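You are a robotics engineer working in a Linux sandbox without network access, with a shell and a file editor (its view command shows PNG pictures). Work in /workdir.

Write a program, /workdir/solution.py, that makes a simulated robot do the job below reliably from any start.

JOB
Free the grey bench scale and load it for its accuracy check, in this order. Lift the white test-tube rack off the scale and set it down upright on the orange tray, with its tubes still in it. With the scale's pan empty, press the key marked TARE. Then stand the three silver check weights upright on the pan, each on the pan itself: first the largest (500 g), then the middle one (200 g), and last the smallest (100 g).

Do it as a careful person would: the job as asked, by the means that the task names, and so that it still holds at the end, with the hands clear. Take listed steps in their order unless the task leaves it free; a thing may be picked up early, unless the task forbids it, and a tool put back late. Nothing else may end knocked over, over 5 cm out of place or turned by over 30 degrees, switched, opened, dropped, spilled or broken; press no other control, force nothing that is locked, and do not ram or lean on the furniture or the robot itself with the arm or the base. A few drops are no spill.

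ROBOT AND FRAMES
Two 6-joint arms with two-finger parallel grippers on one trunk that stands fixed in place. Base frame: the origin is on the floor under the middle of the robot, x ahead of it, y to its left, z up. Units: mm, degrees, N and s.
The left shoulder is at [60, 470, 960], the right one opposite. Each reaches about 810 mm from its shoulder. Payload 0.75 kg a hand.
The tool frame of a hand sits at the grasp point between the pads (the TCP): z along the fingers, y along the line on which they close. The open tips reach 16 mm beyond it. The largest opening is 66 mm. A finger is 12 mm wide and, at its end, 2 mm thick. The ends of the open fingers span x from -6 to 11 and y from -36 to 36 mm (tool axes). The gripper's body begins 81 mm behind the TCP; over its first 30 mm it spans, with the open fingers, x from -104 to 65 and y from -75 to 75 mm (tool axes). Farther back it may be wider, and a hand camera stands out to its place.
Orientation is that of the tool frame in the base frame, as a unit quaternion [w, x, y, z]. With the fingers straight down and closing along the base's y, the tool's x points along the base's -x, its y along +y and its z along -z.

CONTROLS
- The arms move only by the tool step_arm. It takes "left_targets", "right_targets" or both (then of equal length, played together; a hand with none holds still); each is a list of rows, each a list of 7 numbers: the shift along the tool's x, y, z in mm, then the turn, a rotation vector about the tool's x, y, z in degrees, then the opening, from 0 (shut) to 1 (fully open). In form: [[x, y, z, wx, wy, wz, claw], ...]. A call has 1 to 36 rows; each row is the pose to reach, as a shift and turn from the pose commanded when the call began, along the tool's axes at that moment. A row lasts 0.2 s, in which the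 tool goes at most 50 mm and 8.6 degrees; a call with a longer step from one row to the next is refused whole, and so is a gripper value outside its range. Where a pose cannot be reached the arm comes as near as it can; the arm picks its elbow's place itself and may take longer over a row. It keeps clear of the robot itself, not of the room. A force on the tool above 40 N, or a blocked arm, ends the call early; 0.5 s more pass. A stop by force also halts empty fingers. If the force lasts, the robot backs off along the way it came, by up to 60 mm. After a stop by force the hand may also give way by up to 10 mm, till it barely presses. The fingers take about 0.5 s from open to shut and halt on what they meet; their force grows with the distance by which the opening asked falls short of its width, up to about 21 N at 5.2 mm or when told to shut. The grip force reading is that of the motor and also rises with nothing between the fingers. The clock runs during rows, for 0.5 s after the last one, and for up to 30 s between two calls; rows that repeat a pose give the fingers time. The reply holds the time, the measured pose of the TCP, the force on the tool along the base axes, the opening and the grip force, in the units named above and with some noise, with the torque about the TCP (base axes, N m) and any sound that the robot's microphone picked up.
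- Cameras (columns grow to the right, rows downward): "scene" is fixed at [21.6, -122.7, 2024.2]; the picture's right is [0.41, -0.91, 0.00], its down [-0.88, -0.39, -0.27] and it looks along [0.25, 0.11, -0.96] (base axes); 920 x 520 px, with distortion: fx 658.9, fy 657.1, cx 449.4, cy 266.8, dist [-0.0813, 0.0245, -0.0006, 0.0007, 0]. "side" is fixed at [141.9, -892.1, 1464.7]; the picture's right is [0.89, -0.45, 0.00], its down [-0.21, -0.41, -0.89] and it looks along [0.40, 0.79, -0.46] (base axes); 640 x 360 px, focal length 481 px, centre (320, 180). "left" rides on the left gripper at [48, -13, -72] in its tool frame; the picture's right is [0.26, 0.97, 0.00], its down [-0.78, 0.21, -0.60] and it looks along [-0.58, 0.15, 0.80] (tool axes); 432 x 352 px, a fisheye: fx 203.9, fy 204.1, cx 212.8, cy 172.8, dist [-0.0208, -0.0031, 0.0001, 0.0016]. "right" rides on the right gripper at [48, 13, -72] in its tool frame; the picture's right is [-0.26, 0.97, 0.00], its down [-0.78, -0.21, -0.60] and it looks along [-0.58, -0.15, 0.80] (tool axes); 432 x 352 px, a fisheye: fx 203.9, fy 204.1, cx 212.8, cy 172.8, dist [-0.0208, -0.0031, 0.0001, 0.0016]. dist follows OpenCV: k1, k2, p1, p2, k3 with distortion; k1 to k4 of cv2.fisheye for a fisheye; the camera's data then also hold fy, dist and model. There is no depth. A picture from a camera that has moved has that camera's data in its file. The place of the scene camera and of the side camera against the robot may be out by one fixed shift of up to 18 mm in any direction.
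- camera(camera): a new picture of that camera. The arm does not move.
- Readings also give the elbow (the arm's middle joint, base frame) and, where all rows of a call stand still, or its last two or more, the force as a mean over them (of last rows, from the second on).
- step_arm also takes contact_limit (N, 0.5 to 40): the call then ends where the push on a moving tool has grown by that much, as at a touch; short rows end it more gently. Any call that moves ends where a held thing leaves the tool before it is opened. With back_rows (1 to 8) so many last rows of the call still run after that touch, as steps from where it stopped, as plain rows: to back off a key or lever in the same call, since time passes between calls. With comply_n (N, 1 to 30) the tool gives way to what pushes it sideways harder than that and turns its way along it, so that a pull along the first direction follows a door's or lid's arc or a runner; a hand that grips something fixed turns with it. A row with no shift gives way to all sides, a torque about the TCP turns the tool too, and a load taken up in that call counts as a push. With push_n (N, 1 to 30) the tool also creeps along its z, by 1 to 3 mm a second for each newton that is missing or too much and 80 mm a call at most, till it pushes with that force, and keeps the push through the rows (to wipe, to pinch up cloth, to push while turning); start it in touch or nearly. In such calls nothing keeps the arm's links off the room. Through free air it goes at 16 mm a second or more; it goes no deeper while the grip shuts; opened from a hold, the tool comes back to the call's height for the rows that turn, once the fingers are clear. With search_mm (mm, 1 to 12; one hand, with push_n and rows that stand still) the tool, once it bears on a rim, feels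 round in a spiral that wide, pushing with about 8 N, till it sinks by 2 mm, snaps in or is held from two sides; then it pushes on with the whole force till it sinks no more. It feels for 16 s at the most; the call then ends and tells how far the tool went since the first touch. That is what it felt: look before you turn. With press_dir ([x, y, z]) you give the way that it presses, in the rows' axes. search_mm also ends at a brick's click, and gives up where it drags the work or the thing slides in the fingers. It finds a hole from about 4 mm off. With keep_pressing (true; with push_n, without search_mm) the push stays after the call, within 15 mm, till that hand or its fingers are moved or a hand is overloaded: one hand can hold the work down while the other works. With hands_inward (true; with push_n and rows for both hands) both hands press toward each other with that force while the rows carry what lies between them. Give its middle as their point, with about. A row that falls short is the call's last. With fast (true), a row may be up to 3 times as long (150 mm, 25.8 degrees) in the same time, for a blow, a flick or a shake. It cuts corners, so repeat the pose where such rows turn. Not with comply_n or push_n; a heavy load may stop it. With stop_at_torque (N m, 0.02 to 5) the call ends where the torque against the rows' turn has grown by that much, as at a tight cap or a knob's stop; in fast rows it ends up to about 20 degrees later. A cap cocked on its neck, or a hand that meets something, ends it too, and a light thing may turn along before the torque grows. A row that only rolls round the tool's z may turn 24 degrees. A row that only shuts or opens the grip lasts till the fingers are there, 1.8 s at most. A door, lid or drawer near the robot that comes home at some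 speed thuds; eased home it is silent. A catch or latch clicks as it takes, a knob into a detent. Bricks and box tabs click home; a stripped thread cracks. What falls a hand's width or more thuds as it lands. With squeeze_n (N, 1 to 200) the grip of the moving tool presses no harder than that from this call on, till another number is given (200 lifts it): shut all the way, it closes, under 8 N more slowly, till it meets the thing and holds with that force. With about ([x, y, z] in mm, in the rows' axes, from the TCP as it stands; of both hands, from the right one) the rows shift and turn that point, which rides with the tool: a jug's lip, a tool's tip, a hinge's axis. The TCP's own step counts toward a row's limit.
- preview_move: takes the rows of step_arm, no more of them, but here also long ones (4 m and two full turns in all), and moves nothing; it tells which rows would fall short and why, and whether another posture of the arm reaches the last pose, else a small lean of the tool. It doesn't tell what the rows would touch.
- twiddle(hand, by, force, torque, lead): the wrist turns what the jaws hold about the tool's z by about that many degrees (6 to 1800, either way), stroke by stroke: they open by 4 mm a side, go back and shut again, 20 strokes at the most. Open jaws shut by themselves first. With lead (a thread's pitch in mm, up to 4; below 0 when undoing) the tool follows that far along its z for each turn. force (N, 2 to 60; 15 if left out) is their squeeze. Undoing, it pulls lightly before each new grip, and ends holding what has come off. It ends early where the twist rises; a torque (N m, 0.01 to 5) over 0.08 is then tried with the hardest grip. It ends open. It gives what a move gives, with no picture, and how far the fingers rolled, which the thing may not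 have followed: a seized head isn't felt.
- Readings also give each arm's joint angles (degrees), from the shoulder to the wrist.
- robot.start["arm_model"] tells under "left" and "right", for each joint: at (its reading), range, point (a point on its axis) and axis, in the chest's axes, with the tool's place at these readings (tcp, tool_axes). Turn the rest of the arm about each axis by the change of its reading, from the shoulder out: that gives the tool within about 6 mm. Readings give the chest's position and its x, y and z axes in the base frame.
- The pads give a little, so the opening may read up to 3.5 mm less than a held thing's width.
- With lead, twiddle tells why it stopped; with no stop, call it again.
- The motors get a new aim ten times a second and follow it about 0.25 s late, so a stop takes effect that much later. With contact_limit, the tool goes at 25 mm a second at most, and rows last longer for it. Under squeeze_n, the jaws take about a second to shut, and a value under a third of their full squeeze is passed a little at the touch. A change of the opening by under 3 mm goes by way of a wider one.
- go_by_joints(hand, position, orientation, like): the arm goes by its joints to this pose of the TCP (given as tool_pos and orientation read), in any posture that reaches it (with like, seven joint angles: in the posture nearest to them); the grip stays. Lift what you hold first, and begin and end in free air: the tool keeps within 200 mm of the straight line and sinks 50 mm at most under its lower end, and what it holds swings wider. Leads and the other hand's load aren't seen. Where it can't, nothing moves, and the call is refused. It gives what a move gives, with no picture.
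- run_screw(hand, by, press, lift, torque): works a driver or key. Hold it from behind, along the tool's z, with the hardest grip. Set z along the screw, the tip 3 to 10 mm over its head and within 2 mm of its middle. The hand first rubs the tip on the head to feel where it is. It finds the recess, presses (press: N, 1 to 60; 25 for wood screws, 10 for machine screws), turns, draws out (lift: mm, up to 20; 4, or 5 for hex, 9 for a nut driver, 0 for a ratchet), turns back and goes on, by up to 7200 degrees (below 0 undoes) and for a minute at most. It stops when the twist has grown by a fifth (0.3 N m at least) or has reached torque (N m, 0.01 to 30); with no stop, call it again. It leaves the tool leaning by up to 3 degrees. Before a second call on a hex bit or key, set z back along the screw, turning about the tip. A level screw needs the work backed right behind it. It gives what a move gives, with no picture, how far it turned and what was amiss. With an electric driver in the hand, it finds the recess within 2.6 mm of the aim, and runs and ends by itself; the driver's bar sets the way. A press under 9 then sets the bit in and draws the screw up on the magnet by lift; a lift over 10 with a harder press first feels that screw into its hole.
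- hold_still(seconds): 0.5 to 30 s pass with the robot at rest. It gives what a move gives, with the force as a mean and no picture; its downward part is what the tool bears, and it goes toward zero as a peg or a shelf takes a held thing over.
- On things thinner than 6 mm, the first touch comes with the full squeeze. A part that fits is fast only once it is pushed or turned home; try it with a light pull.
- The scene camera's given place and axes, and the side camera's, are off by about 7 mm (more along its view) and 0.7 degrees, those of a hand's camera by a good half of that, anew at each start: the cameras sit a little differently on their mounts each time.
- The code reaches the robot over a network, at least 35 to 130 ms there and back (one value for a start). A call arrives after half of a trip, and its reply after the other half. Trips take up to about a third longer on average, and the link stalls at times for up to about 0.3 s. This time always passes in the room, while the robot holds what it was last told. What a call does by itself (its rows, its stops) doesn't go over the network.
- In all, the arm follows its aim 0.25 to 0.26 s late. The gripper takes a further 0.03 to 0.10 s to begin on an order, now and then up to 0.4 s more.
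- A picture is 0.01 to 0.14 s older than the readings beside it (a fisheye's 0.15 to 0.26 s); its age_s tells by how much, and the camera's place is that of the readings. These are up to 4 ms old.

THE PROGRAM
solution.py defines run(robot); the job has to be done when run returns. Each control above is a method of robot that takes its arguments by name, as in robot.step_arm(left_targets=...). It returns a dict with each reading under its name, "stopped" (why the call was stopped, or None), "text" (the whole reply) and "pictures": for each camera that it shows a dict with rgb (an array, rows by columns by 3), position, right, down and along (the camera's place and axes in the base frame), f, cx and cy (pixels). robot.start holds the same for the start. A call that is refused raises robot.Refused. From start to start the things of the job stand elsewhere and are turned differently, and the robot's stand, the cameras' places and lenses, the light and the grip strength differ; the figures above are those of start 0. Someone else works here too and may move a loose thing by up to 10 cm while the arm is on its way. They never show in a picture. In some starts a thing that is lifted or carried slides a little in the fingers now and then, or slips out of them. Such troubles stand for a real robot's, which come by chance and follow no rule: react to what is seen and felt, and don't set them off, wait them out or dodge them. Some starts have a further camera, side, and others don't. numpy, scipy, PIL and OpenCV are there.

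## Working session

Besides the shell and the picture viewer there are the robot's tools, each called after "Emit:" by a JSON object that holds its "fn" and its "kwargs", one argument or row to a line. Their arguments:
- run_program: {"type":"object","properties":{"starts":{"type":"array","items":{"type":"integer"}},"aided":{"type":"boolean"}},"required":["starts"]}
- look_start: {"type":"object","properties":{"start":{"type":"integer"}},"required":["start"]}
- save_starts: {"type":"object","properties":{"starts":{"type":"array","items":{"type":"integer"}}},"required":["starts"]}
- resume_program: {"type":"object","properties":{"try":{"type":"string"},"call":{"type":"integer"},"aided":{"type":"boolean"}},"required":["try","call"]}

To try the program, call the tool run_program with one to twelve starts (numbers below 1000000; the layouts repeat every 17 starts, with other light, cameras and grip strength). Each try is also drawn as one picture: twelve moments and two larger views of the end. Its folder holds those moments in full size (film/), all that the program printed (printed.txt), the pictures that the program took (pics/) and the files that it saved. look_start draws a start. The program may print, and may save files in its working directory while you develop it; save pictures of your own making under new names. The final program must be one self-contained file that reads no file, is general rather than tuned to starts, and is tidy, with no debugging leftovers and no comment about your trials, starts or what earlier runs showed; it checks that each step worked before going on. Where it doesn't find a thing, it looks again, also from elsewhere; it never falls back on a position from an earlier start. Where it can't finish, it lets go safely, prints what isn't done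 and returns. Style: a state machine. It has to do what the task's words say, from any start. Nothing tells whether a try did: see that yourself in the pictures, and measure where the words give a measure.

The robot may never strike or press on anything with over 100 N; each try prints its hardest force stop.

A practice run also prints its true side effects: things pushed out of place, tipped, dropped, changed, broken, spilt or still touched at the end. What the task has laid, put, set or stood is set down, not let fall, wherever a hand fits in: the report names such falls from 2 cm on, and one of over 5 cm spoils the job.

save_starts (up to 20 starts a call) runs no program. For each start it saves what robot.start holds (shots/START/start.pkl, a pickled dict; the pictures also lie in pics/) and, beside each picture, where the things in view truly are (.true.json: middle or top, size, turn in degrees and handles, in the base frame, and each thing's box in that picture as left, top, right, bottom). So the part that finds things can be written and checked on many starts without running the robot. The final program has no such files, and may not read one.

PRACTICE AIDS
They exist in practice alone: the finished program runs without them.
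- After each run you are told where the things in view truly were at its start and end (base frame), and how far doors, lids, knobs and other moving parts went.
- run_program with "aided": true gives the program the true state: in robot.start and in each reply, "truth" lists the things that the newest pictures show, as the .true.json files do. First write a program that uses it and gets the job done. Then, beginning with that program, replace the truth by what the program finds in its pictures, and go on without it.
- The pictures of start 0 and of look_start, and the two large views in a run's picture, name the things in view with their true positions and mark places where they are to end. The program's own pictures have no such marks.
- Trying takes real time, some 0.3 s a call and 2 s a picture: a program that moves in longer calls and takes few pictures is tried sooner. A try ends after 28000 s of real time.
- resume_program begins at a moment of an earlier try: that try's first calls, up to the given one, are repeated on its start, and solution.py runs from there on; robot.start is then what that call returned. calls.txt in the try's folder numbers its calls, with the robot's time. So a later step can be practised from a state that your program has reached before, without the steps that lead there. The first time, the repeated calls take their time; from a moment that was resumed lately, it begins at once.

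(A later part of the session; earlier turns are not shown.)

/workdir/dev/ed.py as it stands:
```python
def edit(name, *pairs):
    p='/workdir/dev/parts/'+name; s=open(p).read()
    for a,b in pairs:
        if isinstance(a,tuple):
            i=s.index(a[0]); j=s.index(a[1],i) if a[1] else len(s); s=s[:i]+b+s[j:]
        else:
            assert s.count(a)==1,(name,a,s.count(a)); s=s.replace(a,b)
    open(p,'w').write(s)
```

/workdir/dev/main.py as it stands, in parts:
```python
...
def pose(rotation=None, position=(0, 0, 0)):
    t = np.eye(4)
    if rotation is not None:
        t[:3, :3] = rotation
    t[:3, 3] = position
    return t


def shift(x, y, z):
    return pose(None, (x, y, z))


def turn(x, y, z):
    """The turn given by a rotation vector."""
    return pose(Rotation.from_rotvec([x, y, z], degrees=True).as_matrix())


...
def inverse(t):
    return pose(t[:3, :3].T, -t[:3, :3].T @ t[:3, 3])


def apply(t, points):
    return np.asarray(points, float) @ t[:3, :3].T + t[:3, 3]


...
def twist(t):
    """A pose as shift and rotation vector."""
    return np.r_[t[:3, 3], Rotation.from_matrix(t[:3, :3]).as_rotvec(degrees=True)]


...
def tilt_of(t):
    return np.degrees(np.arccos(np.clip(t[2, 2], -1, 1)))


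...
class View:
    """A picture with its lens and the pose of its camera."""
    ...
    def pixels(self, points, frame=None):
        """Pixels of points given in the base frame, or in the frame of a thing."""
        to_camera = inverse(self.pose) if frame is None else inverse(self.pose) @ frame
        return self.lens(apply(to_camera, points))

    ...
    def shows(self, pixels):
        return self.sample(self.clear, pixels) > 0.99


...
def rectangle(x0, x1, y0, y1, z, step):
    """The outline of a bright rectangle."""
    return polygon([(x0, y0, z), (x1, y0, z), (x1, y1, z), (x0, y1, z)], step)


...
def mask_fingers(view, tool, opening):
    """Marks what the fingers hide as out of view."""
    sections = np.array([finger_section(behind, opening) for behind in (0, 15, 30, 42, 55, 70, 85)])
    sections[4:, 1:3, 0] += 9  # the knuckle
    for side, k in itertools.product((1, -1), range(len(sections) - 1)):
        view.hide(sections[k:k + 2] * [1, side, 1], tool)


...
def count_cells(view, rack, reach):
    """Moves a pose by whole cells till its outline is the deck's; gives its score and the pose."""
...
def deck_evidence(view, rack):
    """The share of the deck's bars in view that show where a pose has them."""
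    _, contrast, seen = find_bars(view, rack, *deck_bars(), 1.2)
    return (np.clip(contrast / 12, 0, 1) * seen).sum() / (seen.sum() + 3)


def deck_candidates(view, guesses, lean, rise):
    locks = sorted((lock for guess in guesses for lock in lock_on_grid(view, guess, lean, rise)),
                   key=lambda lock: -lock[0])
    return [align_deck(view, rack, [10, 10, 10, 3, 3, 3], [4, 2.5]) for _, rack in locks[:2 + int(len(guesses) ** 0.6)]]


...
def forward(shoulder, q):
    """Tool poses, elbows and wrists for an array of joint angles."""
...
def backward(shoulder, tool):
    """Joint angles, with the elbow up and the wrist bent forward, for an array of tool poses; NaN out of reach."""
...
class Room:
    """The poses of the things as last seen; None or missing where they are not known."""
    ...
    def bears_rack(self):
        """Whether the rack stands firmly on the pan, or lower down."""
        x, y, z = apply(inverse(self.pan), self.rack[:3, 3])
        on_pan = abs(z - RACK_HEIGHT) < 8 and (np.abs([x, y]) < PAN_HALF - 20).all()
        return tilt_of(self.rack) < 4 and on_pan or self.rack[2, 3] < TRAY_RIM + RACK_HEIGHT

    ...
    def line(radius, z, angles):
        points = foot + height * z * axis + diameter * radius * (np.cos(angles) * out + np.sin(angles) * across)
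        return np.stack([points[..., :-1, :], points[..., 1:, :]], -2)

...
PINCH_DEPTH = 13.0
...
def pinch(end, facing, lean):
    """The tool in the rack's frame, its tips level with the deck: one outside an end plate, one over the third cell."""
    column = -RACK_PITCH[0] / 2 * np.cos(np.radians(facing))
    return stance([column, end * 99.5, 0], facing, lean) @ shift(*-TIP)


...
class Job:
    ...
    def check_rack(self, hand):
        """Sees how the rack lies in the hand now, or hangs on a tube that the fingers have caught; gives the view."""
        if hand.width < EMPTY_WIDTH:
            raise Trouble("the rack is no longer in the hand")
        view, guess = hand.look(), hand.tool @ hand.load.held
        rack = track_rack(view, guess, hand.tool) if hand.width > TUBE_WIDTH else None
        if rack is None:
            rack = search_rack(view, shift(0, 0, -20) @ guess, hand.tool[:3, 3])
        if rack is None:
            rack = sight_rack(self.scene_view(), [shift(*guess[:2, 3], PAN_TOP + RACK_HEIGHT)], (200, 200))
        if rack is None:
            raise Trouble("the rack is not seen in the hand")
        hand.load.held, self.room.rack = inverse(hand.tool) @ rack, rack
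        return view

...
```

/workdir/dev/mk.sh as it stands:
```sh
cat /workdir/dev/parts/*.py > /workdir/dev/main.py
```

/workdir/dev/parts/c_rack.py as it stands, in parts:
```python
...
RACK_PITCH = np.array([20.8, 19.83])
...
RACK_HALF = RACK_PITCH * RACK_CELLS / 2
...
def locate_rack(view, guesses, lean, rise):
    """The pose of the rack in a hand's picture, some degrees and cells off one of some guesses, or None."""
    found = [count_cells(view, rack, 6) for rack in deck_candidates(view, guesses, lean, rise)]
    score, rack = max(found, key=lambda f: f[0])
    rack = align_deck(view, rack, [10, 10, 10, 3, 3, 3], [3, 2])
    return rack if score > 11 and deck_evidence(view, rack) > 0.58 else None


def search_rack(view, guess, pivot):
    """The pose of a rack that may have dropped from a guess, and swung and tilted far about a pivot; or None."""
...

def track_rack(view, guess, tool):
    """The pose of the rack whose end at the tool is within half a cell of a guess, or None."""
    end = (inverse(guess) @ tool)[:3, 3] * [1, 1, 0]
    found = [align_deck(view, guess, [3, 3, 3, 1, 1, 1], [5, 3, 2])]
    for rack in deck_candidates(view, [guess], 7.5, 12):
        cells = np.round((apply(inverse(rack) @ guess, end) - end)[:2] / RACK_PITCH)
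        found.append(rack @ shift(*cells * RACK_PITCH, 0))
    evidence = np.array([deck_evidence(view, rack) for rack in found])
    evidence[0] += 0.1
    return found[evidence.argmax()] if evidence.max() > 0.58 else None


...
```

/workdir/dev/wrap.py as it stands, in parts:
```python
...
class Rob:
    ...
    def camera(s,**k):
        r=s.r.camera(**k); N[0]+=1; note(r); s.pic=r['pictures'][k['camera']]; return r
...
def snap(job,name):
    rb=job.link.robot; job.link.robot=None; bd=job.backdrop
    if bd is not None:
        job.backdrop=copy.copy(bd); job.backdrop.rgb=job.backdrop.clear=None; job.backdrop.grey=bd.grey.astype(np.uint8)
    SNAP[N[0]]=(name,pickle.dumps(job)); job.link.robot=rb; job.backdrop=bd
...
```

```bash
cd /workdir; cat > dev/catch_set.py <<'EOF'
"""Pictures in which the fingers hold a tube: (name, view, tool, guess from the pinch, pan)"""
import sys,pickle,glob,json,os; os.environ['OMP_NUM_THREADS']='1'; os.environ['OPENBLAS_NUM_THREADS']='1'; sys.path.insert(0,'/workdir/dev')
from main import *
from PIL import Image, ImageDraw
np.set_printoptions(precision=0,suppress=True,linewidth=200)
def load(f):
    pic=json.load(open(f[:-4]+'.json')); pic['rgb']=np.array(Image.open(f).convert('RGB')); return pic
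def build():
    out=[]
    for run,ns in (('014_start3',[39]),('016_start11',[36]),('016_start8',[39]),('017_start7',[32,34]),('020_start39',[39]),('020_start40',[40,42]),('021_start54',[35,39]),('033_start133',[46])):
        for e in pickle.load(open(f'/workdir/runs/{run}/log.pkl','rb')):
            if e['n'] in ns: out.append((f"{run}/{e['n']}",e['pic'],e['pose'],e['tool'],e['width'],e['tool']@e['load']['held'],e['room']['pan']))
    S=pickle.load(open('/workdir/runs/036_start2046/snap.pkl','rb')); job=pickle.loads(S[33][1]); hand=job.holder
    for name in ('051','052'):
        pic=load(f'/workdir/runs/035_start2046/pics/{name}_right.png')
        tool=forward(hand.shoulder,backward(hand.base,View(pic).pose@inverse(hand.stated_mount))+hand.bias)[0]
        out.append(('2046/'+name,pic,tool@hand.mount,tool,15,tool@hand.load.held,job.room.pan))
    return out
if __name__=='__main__':
    C=build(); pickle.dump(C,open('/workdir/dev/catch.pkl','wb'))
    for name,pic,cam,tool,w,guess,pan in C:
        view=View(pic,cam); mask_fingers(view,tool,w)
        for drop in (20,45):
            g=shift(0,0,-drop)@guess; arm = shift(*apply(inverse(g), tool[:3,3])[:2], 0)
            gs=[g@arm@turn(t,0,0)@inverse(arm) for t in range(-60,61,12)]
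            found=[count_cells(view,r,6) for r in deck_candidates(view,gs,6,57)]
            print(name,drop,' | '.join(f"s{s:.0f} e{deck_evidence(view,r):.2f} z{r[2,3]:.0f} t{tilt_of(r):.0f} {apply(inverse(r),tool[:3,3])}" for s,r in sorted(found,key=lambda f:-f[0])[:4]))
EOF
python dev/catch_set.py
```

```text
014_start3/39 20 s1 e0.25 z1022 t16 [ 121. -159.   -9.] | s0 e0.22 z1027 t16 [ 121. -159.   -8.] | s0 e0.00 z1035 t16 [ 121. -180.   -3.] | s-1 e0.00 z943 t46 [-135. -151.    7.]
014_start3/39 45 s1 e0.29 z1050 t10 [ -50. -223.    8.] | s1 e0.33 z1055 t5 [ 109. -127.   16.] | s1 e0.25 z1041 t4 [ 117. -163.    6.] | s0 e0.27 z1013 t16 [  59. -219.   -5.]
016_start11/36 20 s0 e0.20 z875 t55 [ 108. -212.   31.] | s0 e0.20 z891 t52 [ 111. -194.   27.] | s0 e0.20 z889 t53 [ 112. -192.   25.] | s-0 e0.04 z996 t34 [-152. -141.    8.]
016_start11/36 45 s1 e0.25 z896 t55 [ 118. -172.   59.] | s0 e0.20 z889 t53 [ 111. -193.   26.] | s0 e0.00 z830 t63 [ 127. -231.   77.] | s0 e0.00 z1004 t30 [-130. -150.   26.]
016_start8/39 20 s0 e0.00 z906 t38 [ 116. -185.   57.] | s0 e0.00 z903 t39 [ 118. -186.   56.] | s-2 e0.14 z1033 t63 [116.   3.  57.] | s-5 e0.15 z848 t56 [-144. -222.   68.]
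016_start8/39 45 s0 e0.00 z960 t49 [-144. -148.    5.] | s-0 e0.04 z838 t53 [ 119. -243.   44.] | s-4 e0.00 z836 t66 [-140. -239.   55.] | s-4 e0.00 z833 t65 [-142. -239.   59.]
017_start7/32 20 s21 e0.88 z1028 t1 [  32. -110.   26.] | s7 e0.80 z878 t47 [ 116. -184.   48.] | s4 e0.43 z922 t22 [  96. -160.   73.] | s1 e0.25 z953 t44 [-151. -161.   14.]
017_start7/32 45 s16 e0.53 z944 t0 [ -62. -126.  113.] | s15 e0.52 z943 t0 [ -20. -126.  113.] | s11 e0.47 z944 t1 [ -23. -125.  113.] | s1 e0.36 z926 t8 [  31. -140.  113.]
017_start7/34 20 s33 e0.89 z1028 t0 [  -8. -111.   48.] | s32 e0.87 z1028 t0 [  -8. -111.   48.] | s32 e0.90 z1028 t0 [  -8. -111.   49.] | s32 e0.89 z1028 t0 [  -8. -111.   49.]
017_start7/34 45 s33 e0.87 z1028 t0 [  -8. -111.   48.] | s32 e0.90 z1028 t0 [  -8. -111.   49.] | s32 e0.87 z1028 t0 [  -8. -111.   48.] | s7 e0.42 z934 t7 [  36. -135.  129.]
020_start39/39 20 s7 e0.80 z900 t37 [ 117. -169.   75.] | s7 e0.80 z898 t51 [ 115. -203.    8.] | s7 e0.80 z892 t44 [ 116. -176.   66.] | s7 e0.80 z894 t45 [ 116. -175.   63.]
020_start39/39 45 s7 e0.79 z890 t40 [ 116. -176.   77.] | s6 e0.73 z917 t30 [ 116. -144.   83.] | s4 e0.56 z904 t43 [ 118. -156.   68.] | s4 e0.56 z904 t43 [ 118. -156.   67.]
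020_start40/40 20 s18 e0.89 z1030 t1 [  13. -110.   28.] | s8 e0.52 z1020 t8 [  77. -112.   24.] | s7 e0.51 z1010 t15 [  60. -131.   12.] | s4 e0.57 z1006 t21 [ 104. -109.    4.]
020_start40/40 45 s22 e0.53 z943 t0 [-16. -91. 117.] | s22 e0.58 z943 t0 [ -17. -130.  117.] | s22 e0.57 z943 t0 [ -17. -130.  117.] | s19 e0.49 z942 t1 [-16. -92. 116.]
020_start40/42 20 s32 e0.89 z1030 t0 [  -7. -111.   51.] | s32 e0.89 z1031 t0 [  -7. -111.   51.] | s6 e0.45 z983 t25 [  70. -179.   20.] | s5 e0.57 z993 t24 [  90. -142.   24.]
020_start40/42 45 s32 e0.89 z1030 t0 [  -7. -111.   51.] | s32 e0.89 z1030 t0 [  -7. -111.   51.] | s32 e0.90 z1031 t0 [  -7. -111.   51.] | s6 e0.48 z960 t7 [  26. -126.  130.]
021_start54/35 20 s18 e0.89 z1028 t0 [  33. -109.   28.] | s3 e0.39 z874 t44 [ 111. -188.   57.] | s2 e0.43 z916 t29 [ 100. -150.   65.] | s2 e0.47 z902 t45 [ 110. -148.   54.]
021_start54/35 45 s19 e0.52 z947 t1 [-15. -91. 108.] | s18 e0.89 z1028 t0 [  32. -109.   28.] | s16 e0.48 z947 t2 [  2. -89. 110.] | s4 e0.48 z890 t18 [  77. -222.   98.]
021_start54/39 20 s30 e0.92 z1028 t1 [ -10. -110.   50.] | s29 e0.91 z1028 t1 [ -10. -110.   51.] | s28 e0.87 z1028 t1 [ -10. -110.   51.] | s4 e0.39 z1000 t21 [  65. -123.   32.]
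021_start54/39 45 s30 e0.91 z1028 t1 [ -10. -110.   51.] | s30 e0.92 z1028 t0 [  -9. -110.   50.] | s29 e0.89 z1028 t1 [ -10. -110.   51.] | s6 e0.41 z937 t6 [ 16. -80. 146.]
033_start133/46 20 s26 e0.86 z1032 t0 [ -17. -109.   25.] | s25 e0.86 z1032 t0 [   4. -109.   25.] | s8 e0.34 z955 t3 [ -42. -167.  101.] | s6 e0.44 z881 t27 [ 103. -229.   69.]
033_start133/46 45 s25 e0.86 z1032 t0 [   4. -109.   25.] | s19 e0.49 z952 t1 [-40. -89. 106.] | s18 e0.50 z952 t0 [-39. -91. 105.] | s17 e0.48 z951 t0 [-39. -90. 106.]
2046/051 20 s25 e0.90 z1031 t0 [  10. -109.   29.] | s25 e0.92 z1031 t0 [  10. -109.   29.] | s25 e0.90 z1031 t0 [  10. -109.   29.] | s9 e0.46 z960 t10 [  30. -166.   76.]
2046/051 45 s32 e0.58 z945 t0 [-25. -89. 115.] | s31 e0.58 z945 t0 [-25. -89. 115.] | s31 e0.60 z946 t0 [-25. -90. 113.] | s25 e0.90 z1031 t0 [  10. -109.   29.]
2046/052 20 s25 e0.92 z1031 t0 [  10. -109.   29.] | s25 e0.92 z1031 t0 [  10. -109.   29.] | s25 e0.92 z1031 t0 [  10. -109.   29.] | s4 e0.53 z853 t36 [ 114. -226.   78.]
2046/052 45 s33 e0.59 z945 t0 [-25. -90. 115.] | s33 e0.59 z945 t0 [-25. -89. 115.] | s31 e0.61 z945 t0 [-24. -91. 113.] | s25 e0.92 z1031 t0 [  10. -109.   29.]
```

```bash
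cd /workdir; cat > dev/catch_show.py <<'EOF'
from catch_set import *
C=pickle.load(open('/workdir/dev/catch.pkl','rb')); tiles=[]
for name,pic,cam,tool,w,guess,pan in C:
    if not any(k in name for k in sys.argv[1:]): continue
    view=View(pic,cam); mask_fingers(view,tool,w)
    r=search_rack(view,shift(0,0,-20)@guess,tool[:3,3])
    im=Image.fromarray(pic['rgb']); d=ImageDraw.Draw(im); d.text((2,2),name,fill=(255,0,255))
    if r is not None:
        print(name,r[:3,3],'in pan',apply(inverse(pan),r[:3,3]),'rotvec',twist(r)[3:],'tool in rack',apply(inverse(r),tool[:3,3]),round(deck_evidence(view,r),2))
        for a,b in view.pixels(rectangle(-RACK_HALF[0],RACK_HALF[0],-RACK_HALF[1],RACK_HALF[1],0,10),r): d.line([*a,*b],fill=(255,0,255))
    else: print(name,None)
    tiles.append(im)
sheet=Image.new('RGB',(432*3,352*((len(tiles)+2)//3)))
for k,t in enumerate(tiles): sheet.paste(t,(k%3*432,k//3*352))
sheet.save('/workdir/dev/b.png')
EOF
cd dev; python catch_show.py 014_start3 016_start11 016_start8 020_start39 133 017_start7/32
```

```text
014_start3/39 [ 388.  -46. 1022.] in pan [-60. 293.  61.] rotvec [ -5.  -0. -25.] tool in rack [  -9. -111.   28.] 0.72
016_start11/36 None
016_start8/39 None
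017_start7/32 [ 472. -240. 1028.] in pan [-14.   7.  67.] rotvec [-1. -1.  2.] tool in rack [  33. -110.   26.] 0.88
020_start39/39 [ 323. -161. 1030.] in pan [-52.  60.  69.] rotvec [ 0.  0. -1.] tool in rack [  52. -108.   34.] 0.88
033_start133/46 [ 449.  -91. 1032.] in pan [-24.  96.  71.] rotvec [ 0.  0. -0.] tool in rack [ -17. -109.   25.] 0.86
```

View /workdir/dev/b.png

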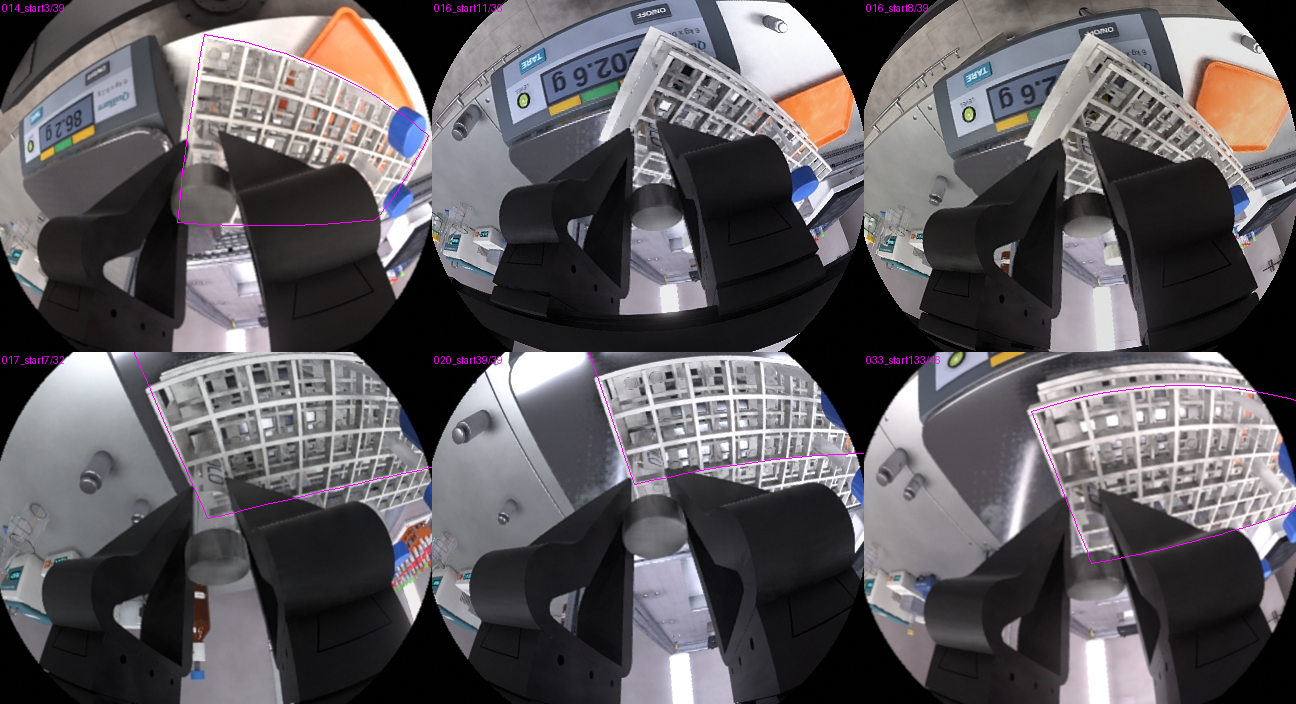

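```bash
cd /workdir/dev; cat > catch_wide.py <<'EOF'
from catch_set import *
C=pickle.load(open('/workdir/dev/catch.pkl','rb')); tiles=[]
def one(c):
    name,pic,cam,tool,w,guess,pan=c
    view=View(pic,cam); mask_fingers(view,tool,w)
    g=shift(0,0,-20)@guess; arm = shift(*apply(inverse(g), tool[:3,3])[:2], 0)
    gs=[g@arm@turn(0,0,y)@turn(t,0,0)@turn(0,r,0)@inverse(arm) for y in range(-60,61,12) for t in range(-60,25,12) for r in (-24,-12,0,12,24)]
    found=[count_cells(view,r,6) for r in deck_candidates(view,gs,6,40)]
    return name+' '+'\n    '.join(f"s{s:.0f} e{deck_evidence(view,r):.2f} {r[:3,3]} {twist(r)[3:]} {apply(inverse(r),tool[:3,3])}" for s,r in sorted(found,key=lambda f:-f[0])[:3])
from multiprocessing import Pool
with Pool(2) as p: print('\n'.join(p.map(one,C[1:3])))
EOF
time python catch_wide.py
```

```text
016_start11/36 s6 e0.60 [427. -93. 968.] [-47.   6. -51.] [ -35. -128.   20.]
    s6 e0.52 [413. -45. 989.] [-32.   6. -43.] [ -17. -122.   11.]
    s4 e0.50 [466.  14. 915.] [-29.   6. -42.] [ -14. -225.   43.]
016_start8/39 s3 e0.40 [444. -44. 940.] [-33.  14. -51.] [ -23. -172.   27.]
    s3 e0.44 [408. -69. 982.] [-33.   7. -49.] [ -20. -110.   25.]
    s3 e0.41 [445. -43. 939.] [-33.  14. -51.] [ -23. -173.   27.]
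real	0m18.795s
user	0m33.855s
sys	0m1.149s
```

```bash
cd /workdir/dev; python - <<'EOF'
from ed import edit
edit('c_rack.py',
('''    """The pose of the rack in a hand's picture, some degrees and cells off one of some guesses, or None."""
    found = [count_cells(view, rack, 6) for rack in deck_candidates(view, guesses, lean, rise)]
    score, rack = max(found, key=lambda f: f[0])
''','''    """The pose of the rack in a hand's picture, some degrees and cells off one of some guesses, or None.

    The lower decks mimic a top deck twice as far off, but a smaller share of that one's bars shows."""
    found = [count_cells(view, rack, 6) for rack in deck_candidates(view, guesses, lean, rise)]
    score, rack = max(found, key=lambda f: (f[0] > 11) * f[0] * deck_evidence(view, f[1]) ** 2)
'''),
('''def track_rack(view, guess, tool):
''','''def search_slipped_rack(view, tool, grip):
    """The pose of a rack that has slid down from a grip, given in its frame, or None. The fingers keep their column."""
    rack = search_rack(view, shift(0, 0, -20) @ tool @ inverse(grip), tool[:3, 3])
    if rack is None:
        return None
    columns = round((inverse(rack) @ tool - grip)[0, 3] / RACK_PITCH[0])
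    return rack @ shift(columns * RACK_PITCH[0], 0, 0)


def track_rack(view, guess, tool):
'''))
edit('r_job.py',
("""            rack = search_rack(view, shift(0, 0, -20) @ guess, hand.tool[:3, 3])
""","""            rack = search_slipped_rack(view, hand.tool, pinch(*self.pinch) @ shift(0, 0, PINCH_DEPTH))
"""))
EOF
sh mk.sh; awk 'length>120' main.py; cat > catch_new.py <<'EOF'
from catch_set import *
C=pickle.load(open('/workdir/dev/catch.pkl','rb'))
def one(c):
    name,pic,cam,tool,w,guess,pan=c; out=name
    view=View(pic,cam); mask_fingers(view,tool,w)
    for extra in (0,25):
        g=pinch(-1,0,14)@shift(0,0,PINCH_DEPTH)
        r=search_slipped_rack(view,tool,shift(0,0,extra)@g); room=Room(); room.pan=pan; room.rack=r
        out+=' | None' if r is None else f" | in pan {apply(inverse(pan),r[:3,3])} tool {apply(inverse(r),tool[:3,3])} t{tilt_of(r):.0f} e{deck_evidence(view,r):.2f} bears {room.bears_rack()}"
    return out
from multiprocessing import Pool
with Pool(2) as p: print('\n'.join(p.map(one,C,1)))
EOF
python catch_new.py
```

```text
014_start3/39 | in pan [-60. 294.  61.] tool [  -9. -111.   28.] t5 e0.73 bears False | in pan [-44. 328. -42.] tool [  -3. -153.  131.] t5 e0.55 bears True
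016_start11/36 | None | None
016_start8/39 | None | None
017_start7/32 | in pan [27.  8. 68.] tool [  -9. -110.   25.] t1 e0.86 bears True | in pan [27.  8. 68.] tool [  -9. -110.   25.] t1 e0.86 bears True
017_start7/34 | in pan [50.  0. 67.] tool [  -8. -111.   48.] t0 e0.90 bears True | in pan [50.  0. 67.] tool [  -8. -111.   48.] t0 e0.90 bears True
020_start39/39 | in pan [11. 59. 68.] tool [ -11. -108.   35.] t1 e0.76 bears True | in pan [11. 59. 68.] tool [ -11. -108.   35.] t1 e0.76 bears True
020_start40/40 | in pan [32. 10. 70.] tool [  -8. -110.   27.] t0 e0.85 bears True | in pan [32.  9. 70.] tool [  -7. -110.   27.] t0 e0.85 bears True
020_start40/42 | in pan [41.  2. 70.] tool [  -7. -111.   50.] t0 e0.90 bears True | in pan [41.  2. 70.] tool [  -7. -111.   51.] t0 e0.89 bears True
021_start54/35 | in pan [32.  7. 67.] tool [  -9. -109.   28.] t0 e0.82 bears True | in pan [32.  7. 67.] tool [  -9. -109.   28.] t0 e0.82 bears True
021_start54/39 | in pan [54. -2. 67.] tool [  -9. -110.   50.] t0 e0.92 bears True | in pan [54. -2. 67.] tool [  -9. -110.   50.] t0 e0.92 bears True
033_start133/46 | in pan [-25.  96.  71.] tool [ -17. -109.   25.] t0 e0.86 bears True | in pan [-25.  96.  71.] tool [ -17. -109.   25.] t0 e0.84 bears True
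2046/051 | in pan [32.  8. 70.] tool [ -10. -109.   29.] t0 e0.88 bears True | in pan [32.  8. 70.] tool [ -10. -109.   29.] t0 e0.88 bears True
2046/052 | in pan [32.  8. 70.] tool [ -11. -109.   29.] t0 e0.90 bears True | in pan [32.  8. 70.] tool [ -11. -109.   29.] t0 e0.90 bears True
```

```bash
cd /workdir; ls runs/035_start2042/pics/*.png | sed 's#.*/##; s/.png//' | tr '\n' ' '
```

```text
000_left 000_right 000_scene 000_side 005_scene 006_scene 010_left 014_scene 018_right 023_right 029_right 033_right 041_right 045_right 051_right 055_right 062_right 067_left 070_left 074_left 076_left 079_left 092_left 094_left 100_scene 101_left 108_left 112_left 122_left 126_scene 127_scene 129_right 144_scene 145_scene 148_right 153_right 189_scene 190_scene 193_right 199_right 232_scene 233_scene 235_right 237_scene 238_scene 240_right 242_right 244_right 246_right 252_left 254_left 259_right 261_right 265_left 267_left 270_scene 271_scene 275_right 277_right 306_scene 307_scene 311_right 313_right 349_scene 350_scene 
```

View /workdir/runs/035_start2042/film.png

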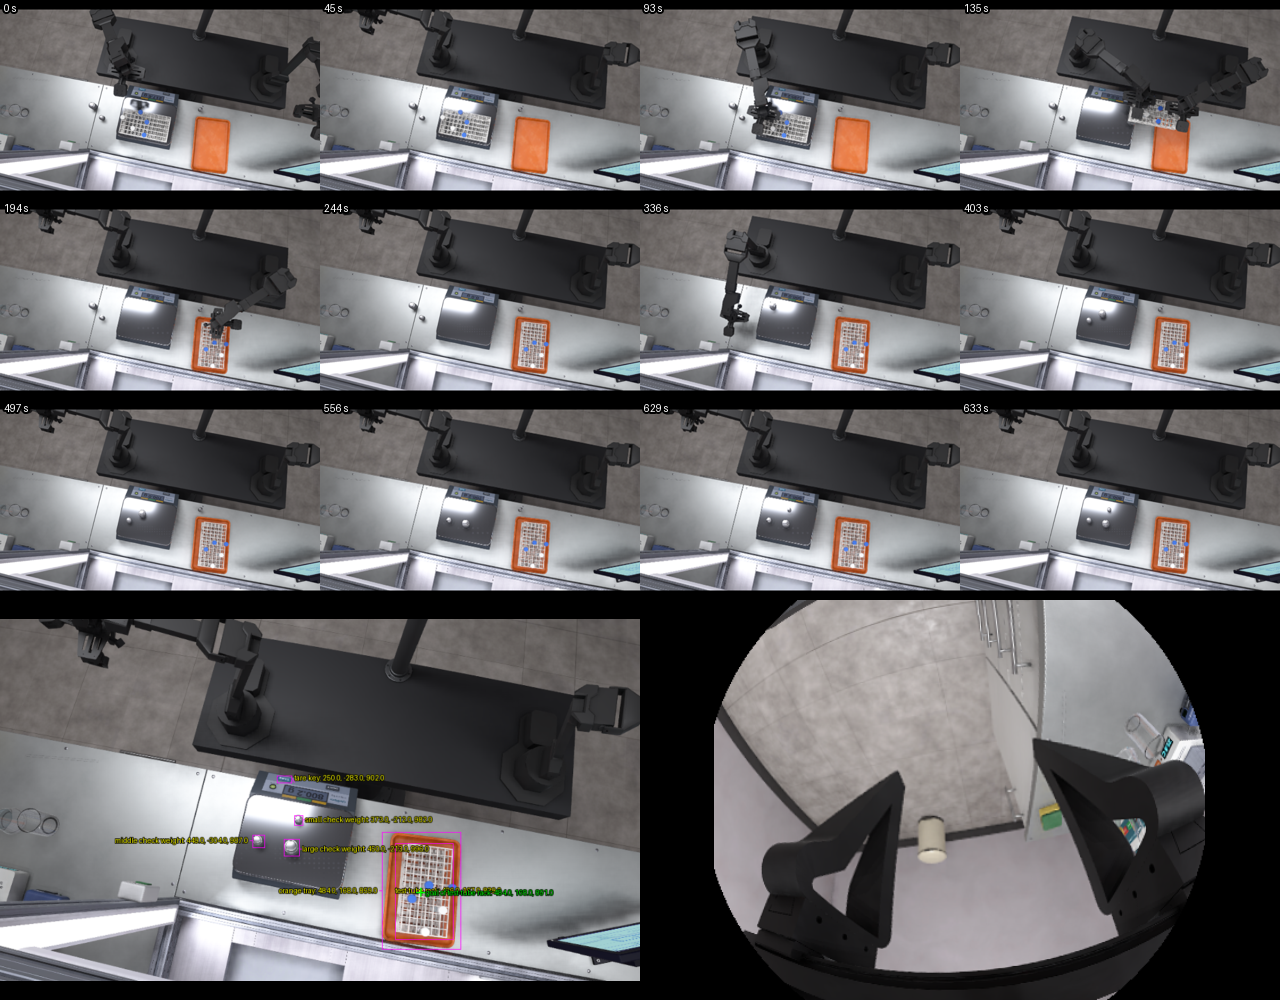

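```bash
cd /workdir; sed -n 165,215p runs/035_start2042/calls.txt | awk '{printf "%s:%s%s ",$1,$2,($4=="camera"?"C":"")}'; echo; python - <<'EOF'
import json
for n in ('189_scene','193_right','199_right'):
    print(n,json.load(open(f'runs/035_start2042/pics/{n}.json'))['position'])
EOF
cat > solution.py <<'EOF'
def run(robot):
    r = robot.camera(camera="scene")
    print(r["clock"], r["right_tool_pos"], r["right_grip_width"])
    for t in r["truth"]:
        if "weight" in t["name"]: print(t["name"], t.get("middle"), t.get("turn"))
EOF
```

```text
165:333.9 166:334.9 167:335.9 168:336.9 169:336.9C 170:338.9 171:339.9 172:340.9 173:341.9 174:342.9 175:343.8 176:345.8 177:347.4 178:349.4 179:351.0 180:353.2 181:355.0 182:356.8 183:358.0 184:359.0 185:360.2 186:361.4 187:362.6 188:363.8 189:365.0 190:366.2 191:367.4 192:368.6 193:369.8 194:371.0 195:372.9 196:375.0 197:376.6 198:382.9 199:384.7 200:384.8C 201:387.8C 202:395.2 203:395.3C 204:401.5 205:401.6C 206:403.3C 207:411.8 208:411.9C 209:417.2 210:417.3C 211:421.4 212:421.5C 213:424.4 214:424.5C 215:432.8 
189_scene [546.8, -117.1, 2049.9]
193_right [410.5, -460.0, 1035.9]
199_right [412.4, -468.3, 989.7]
```

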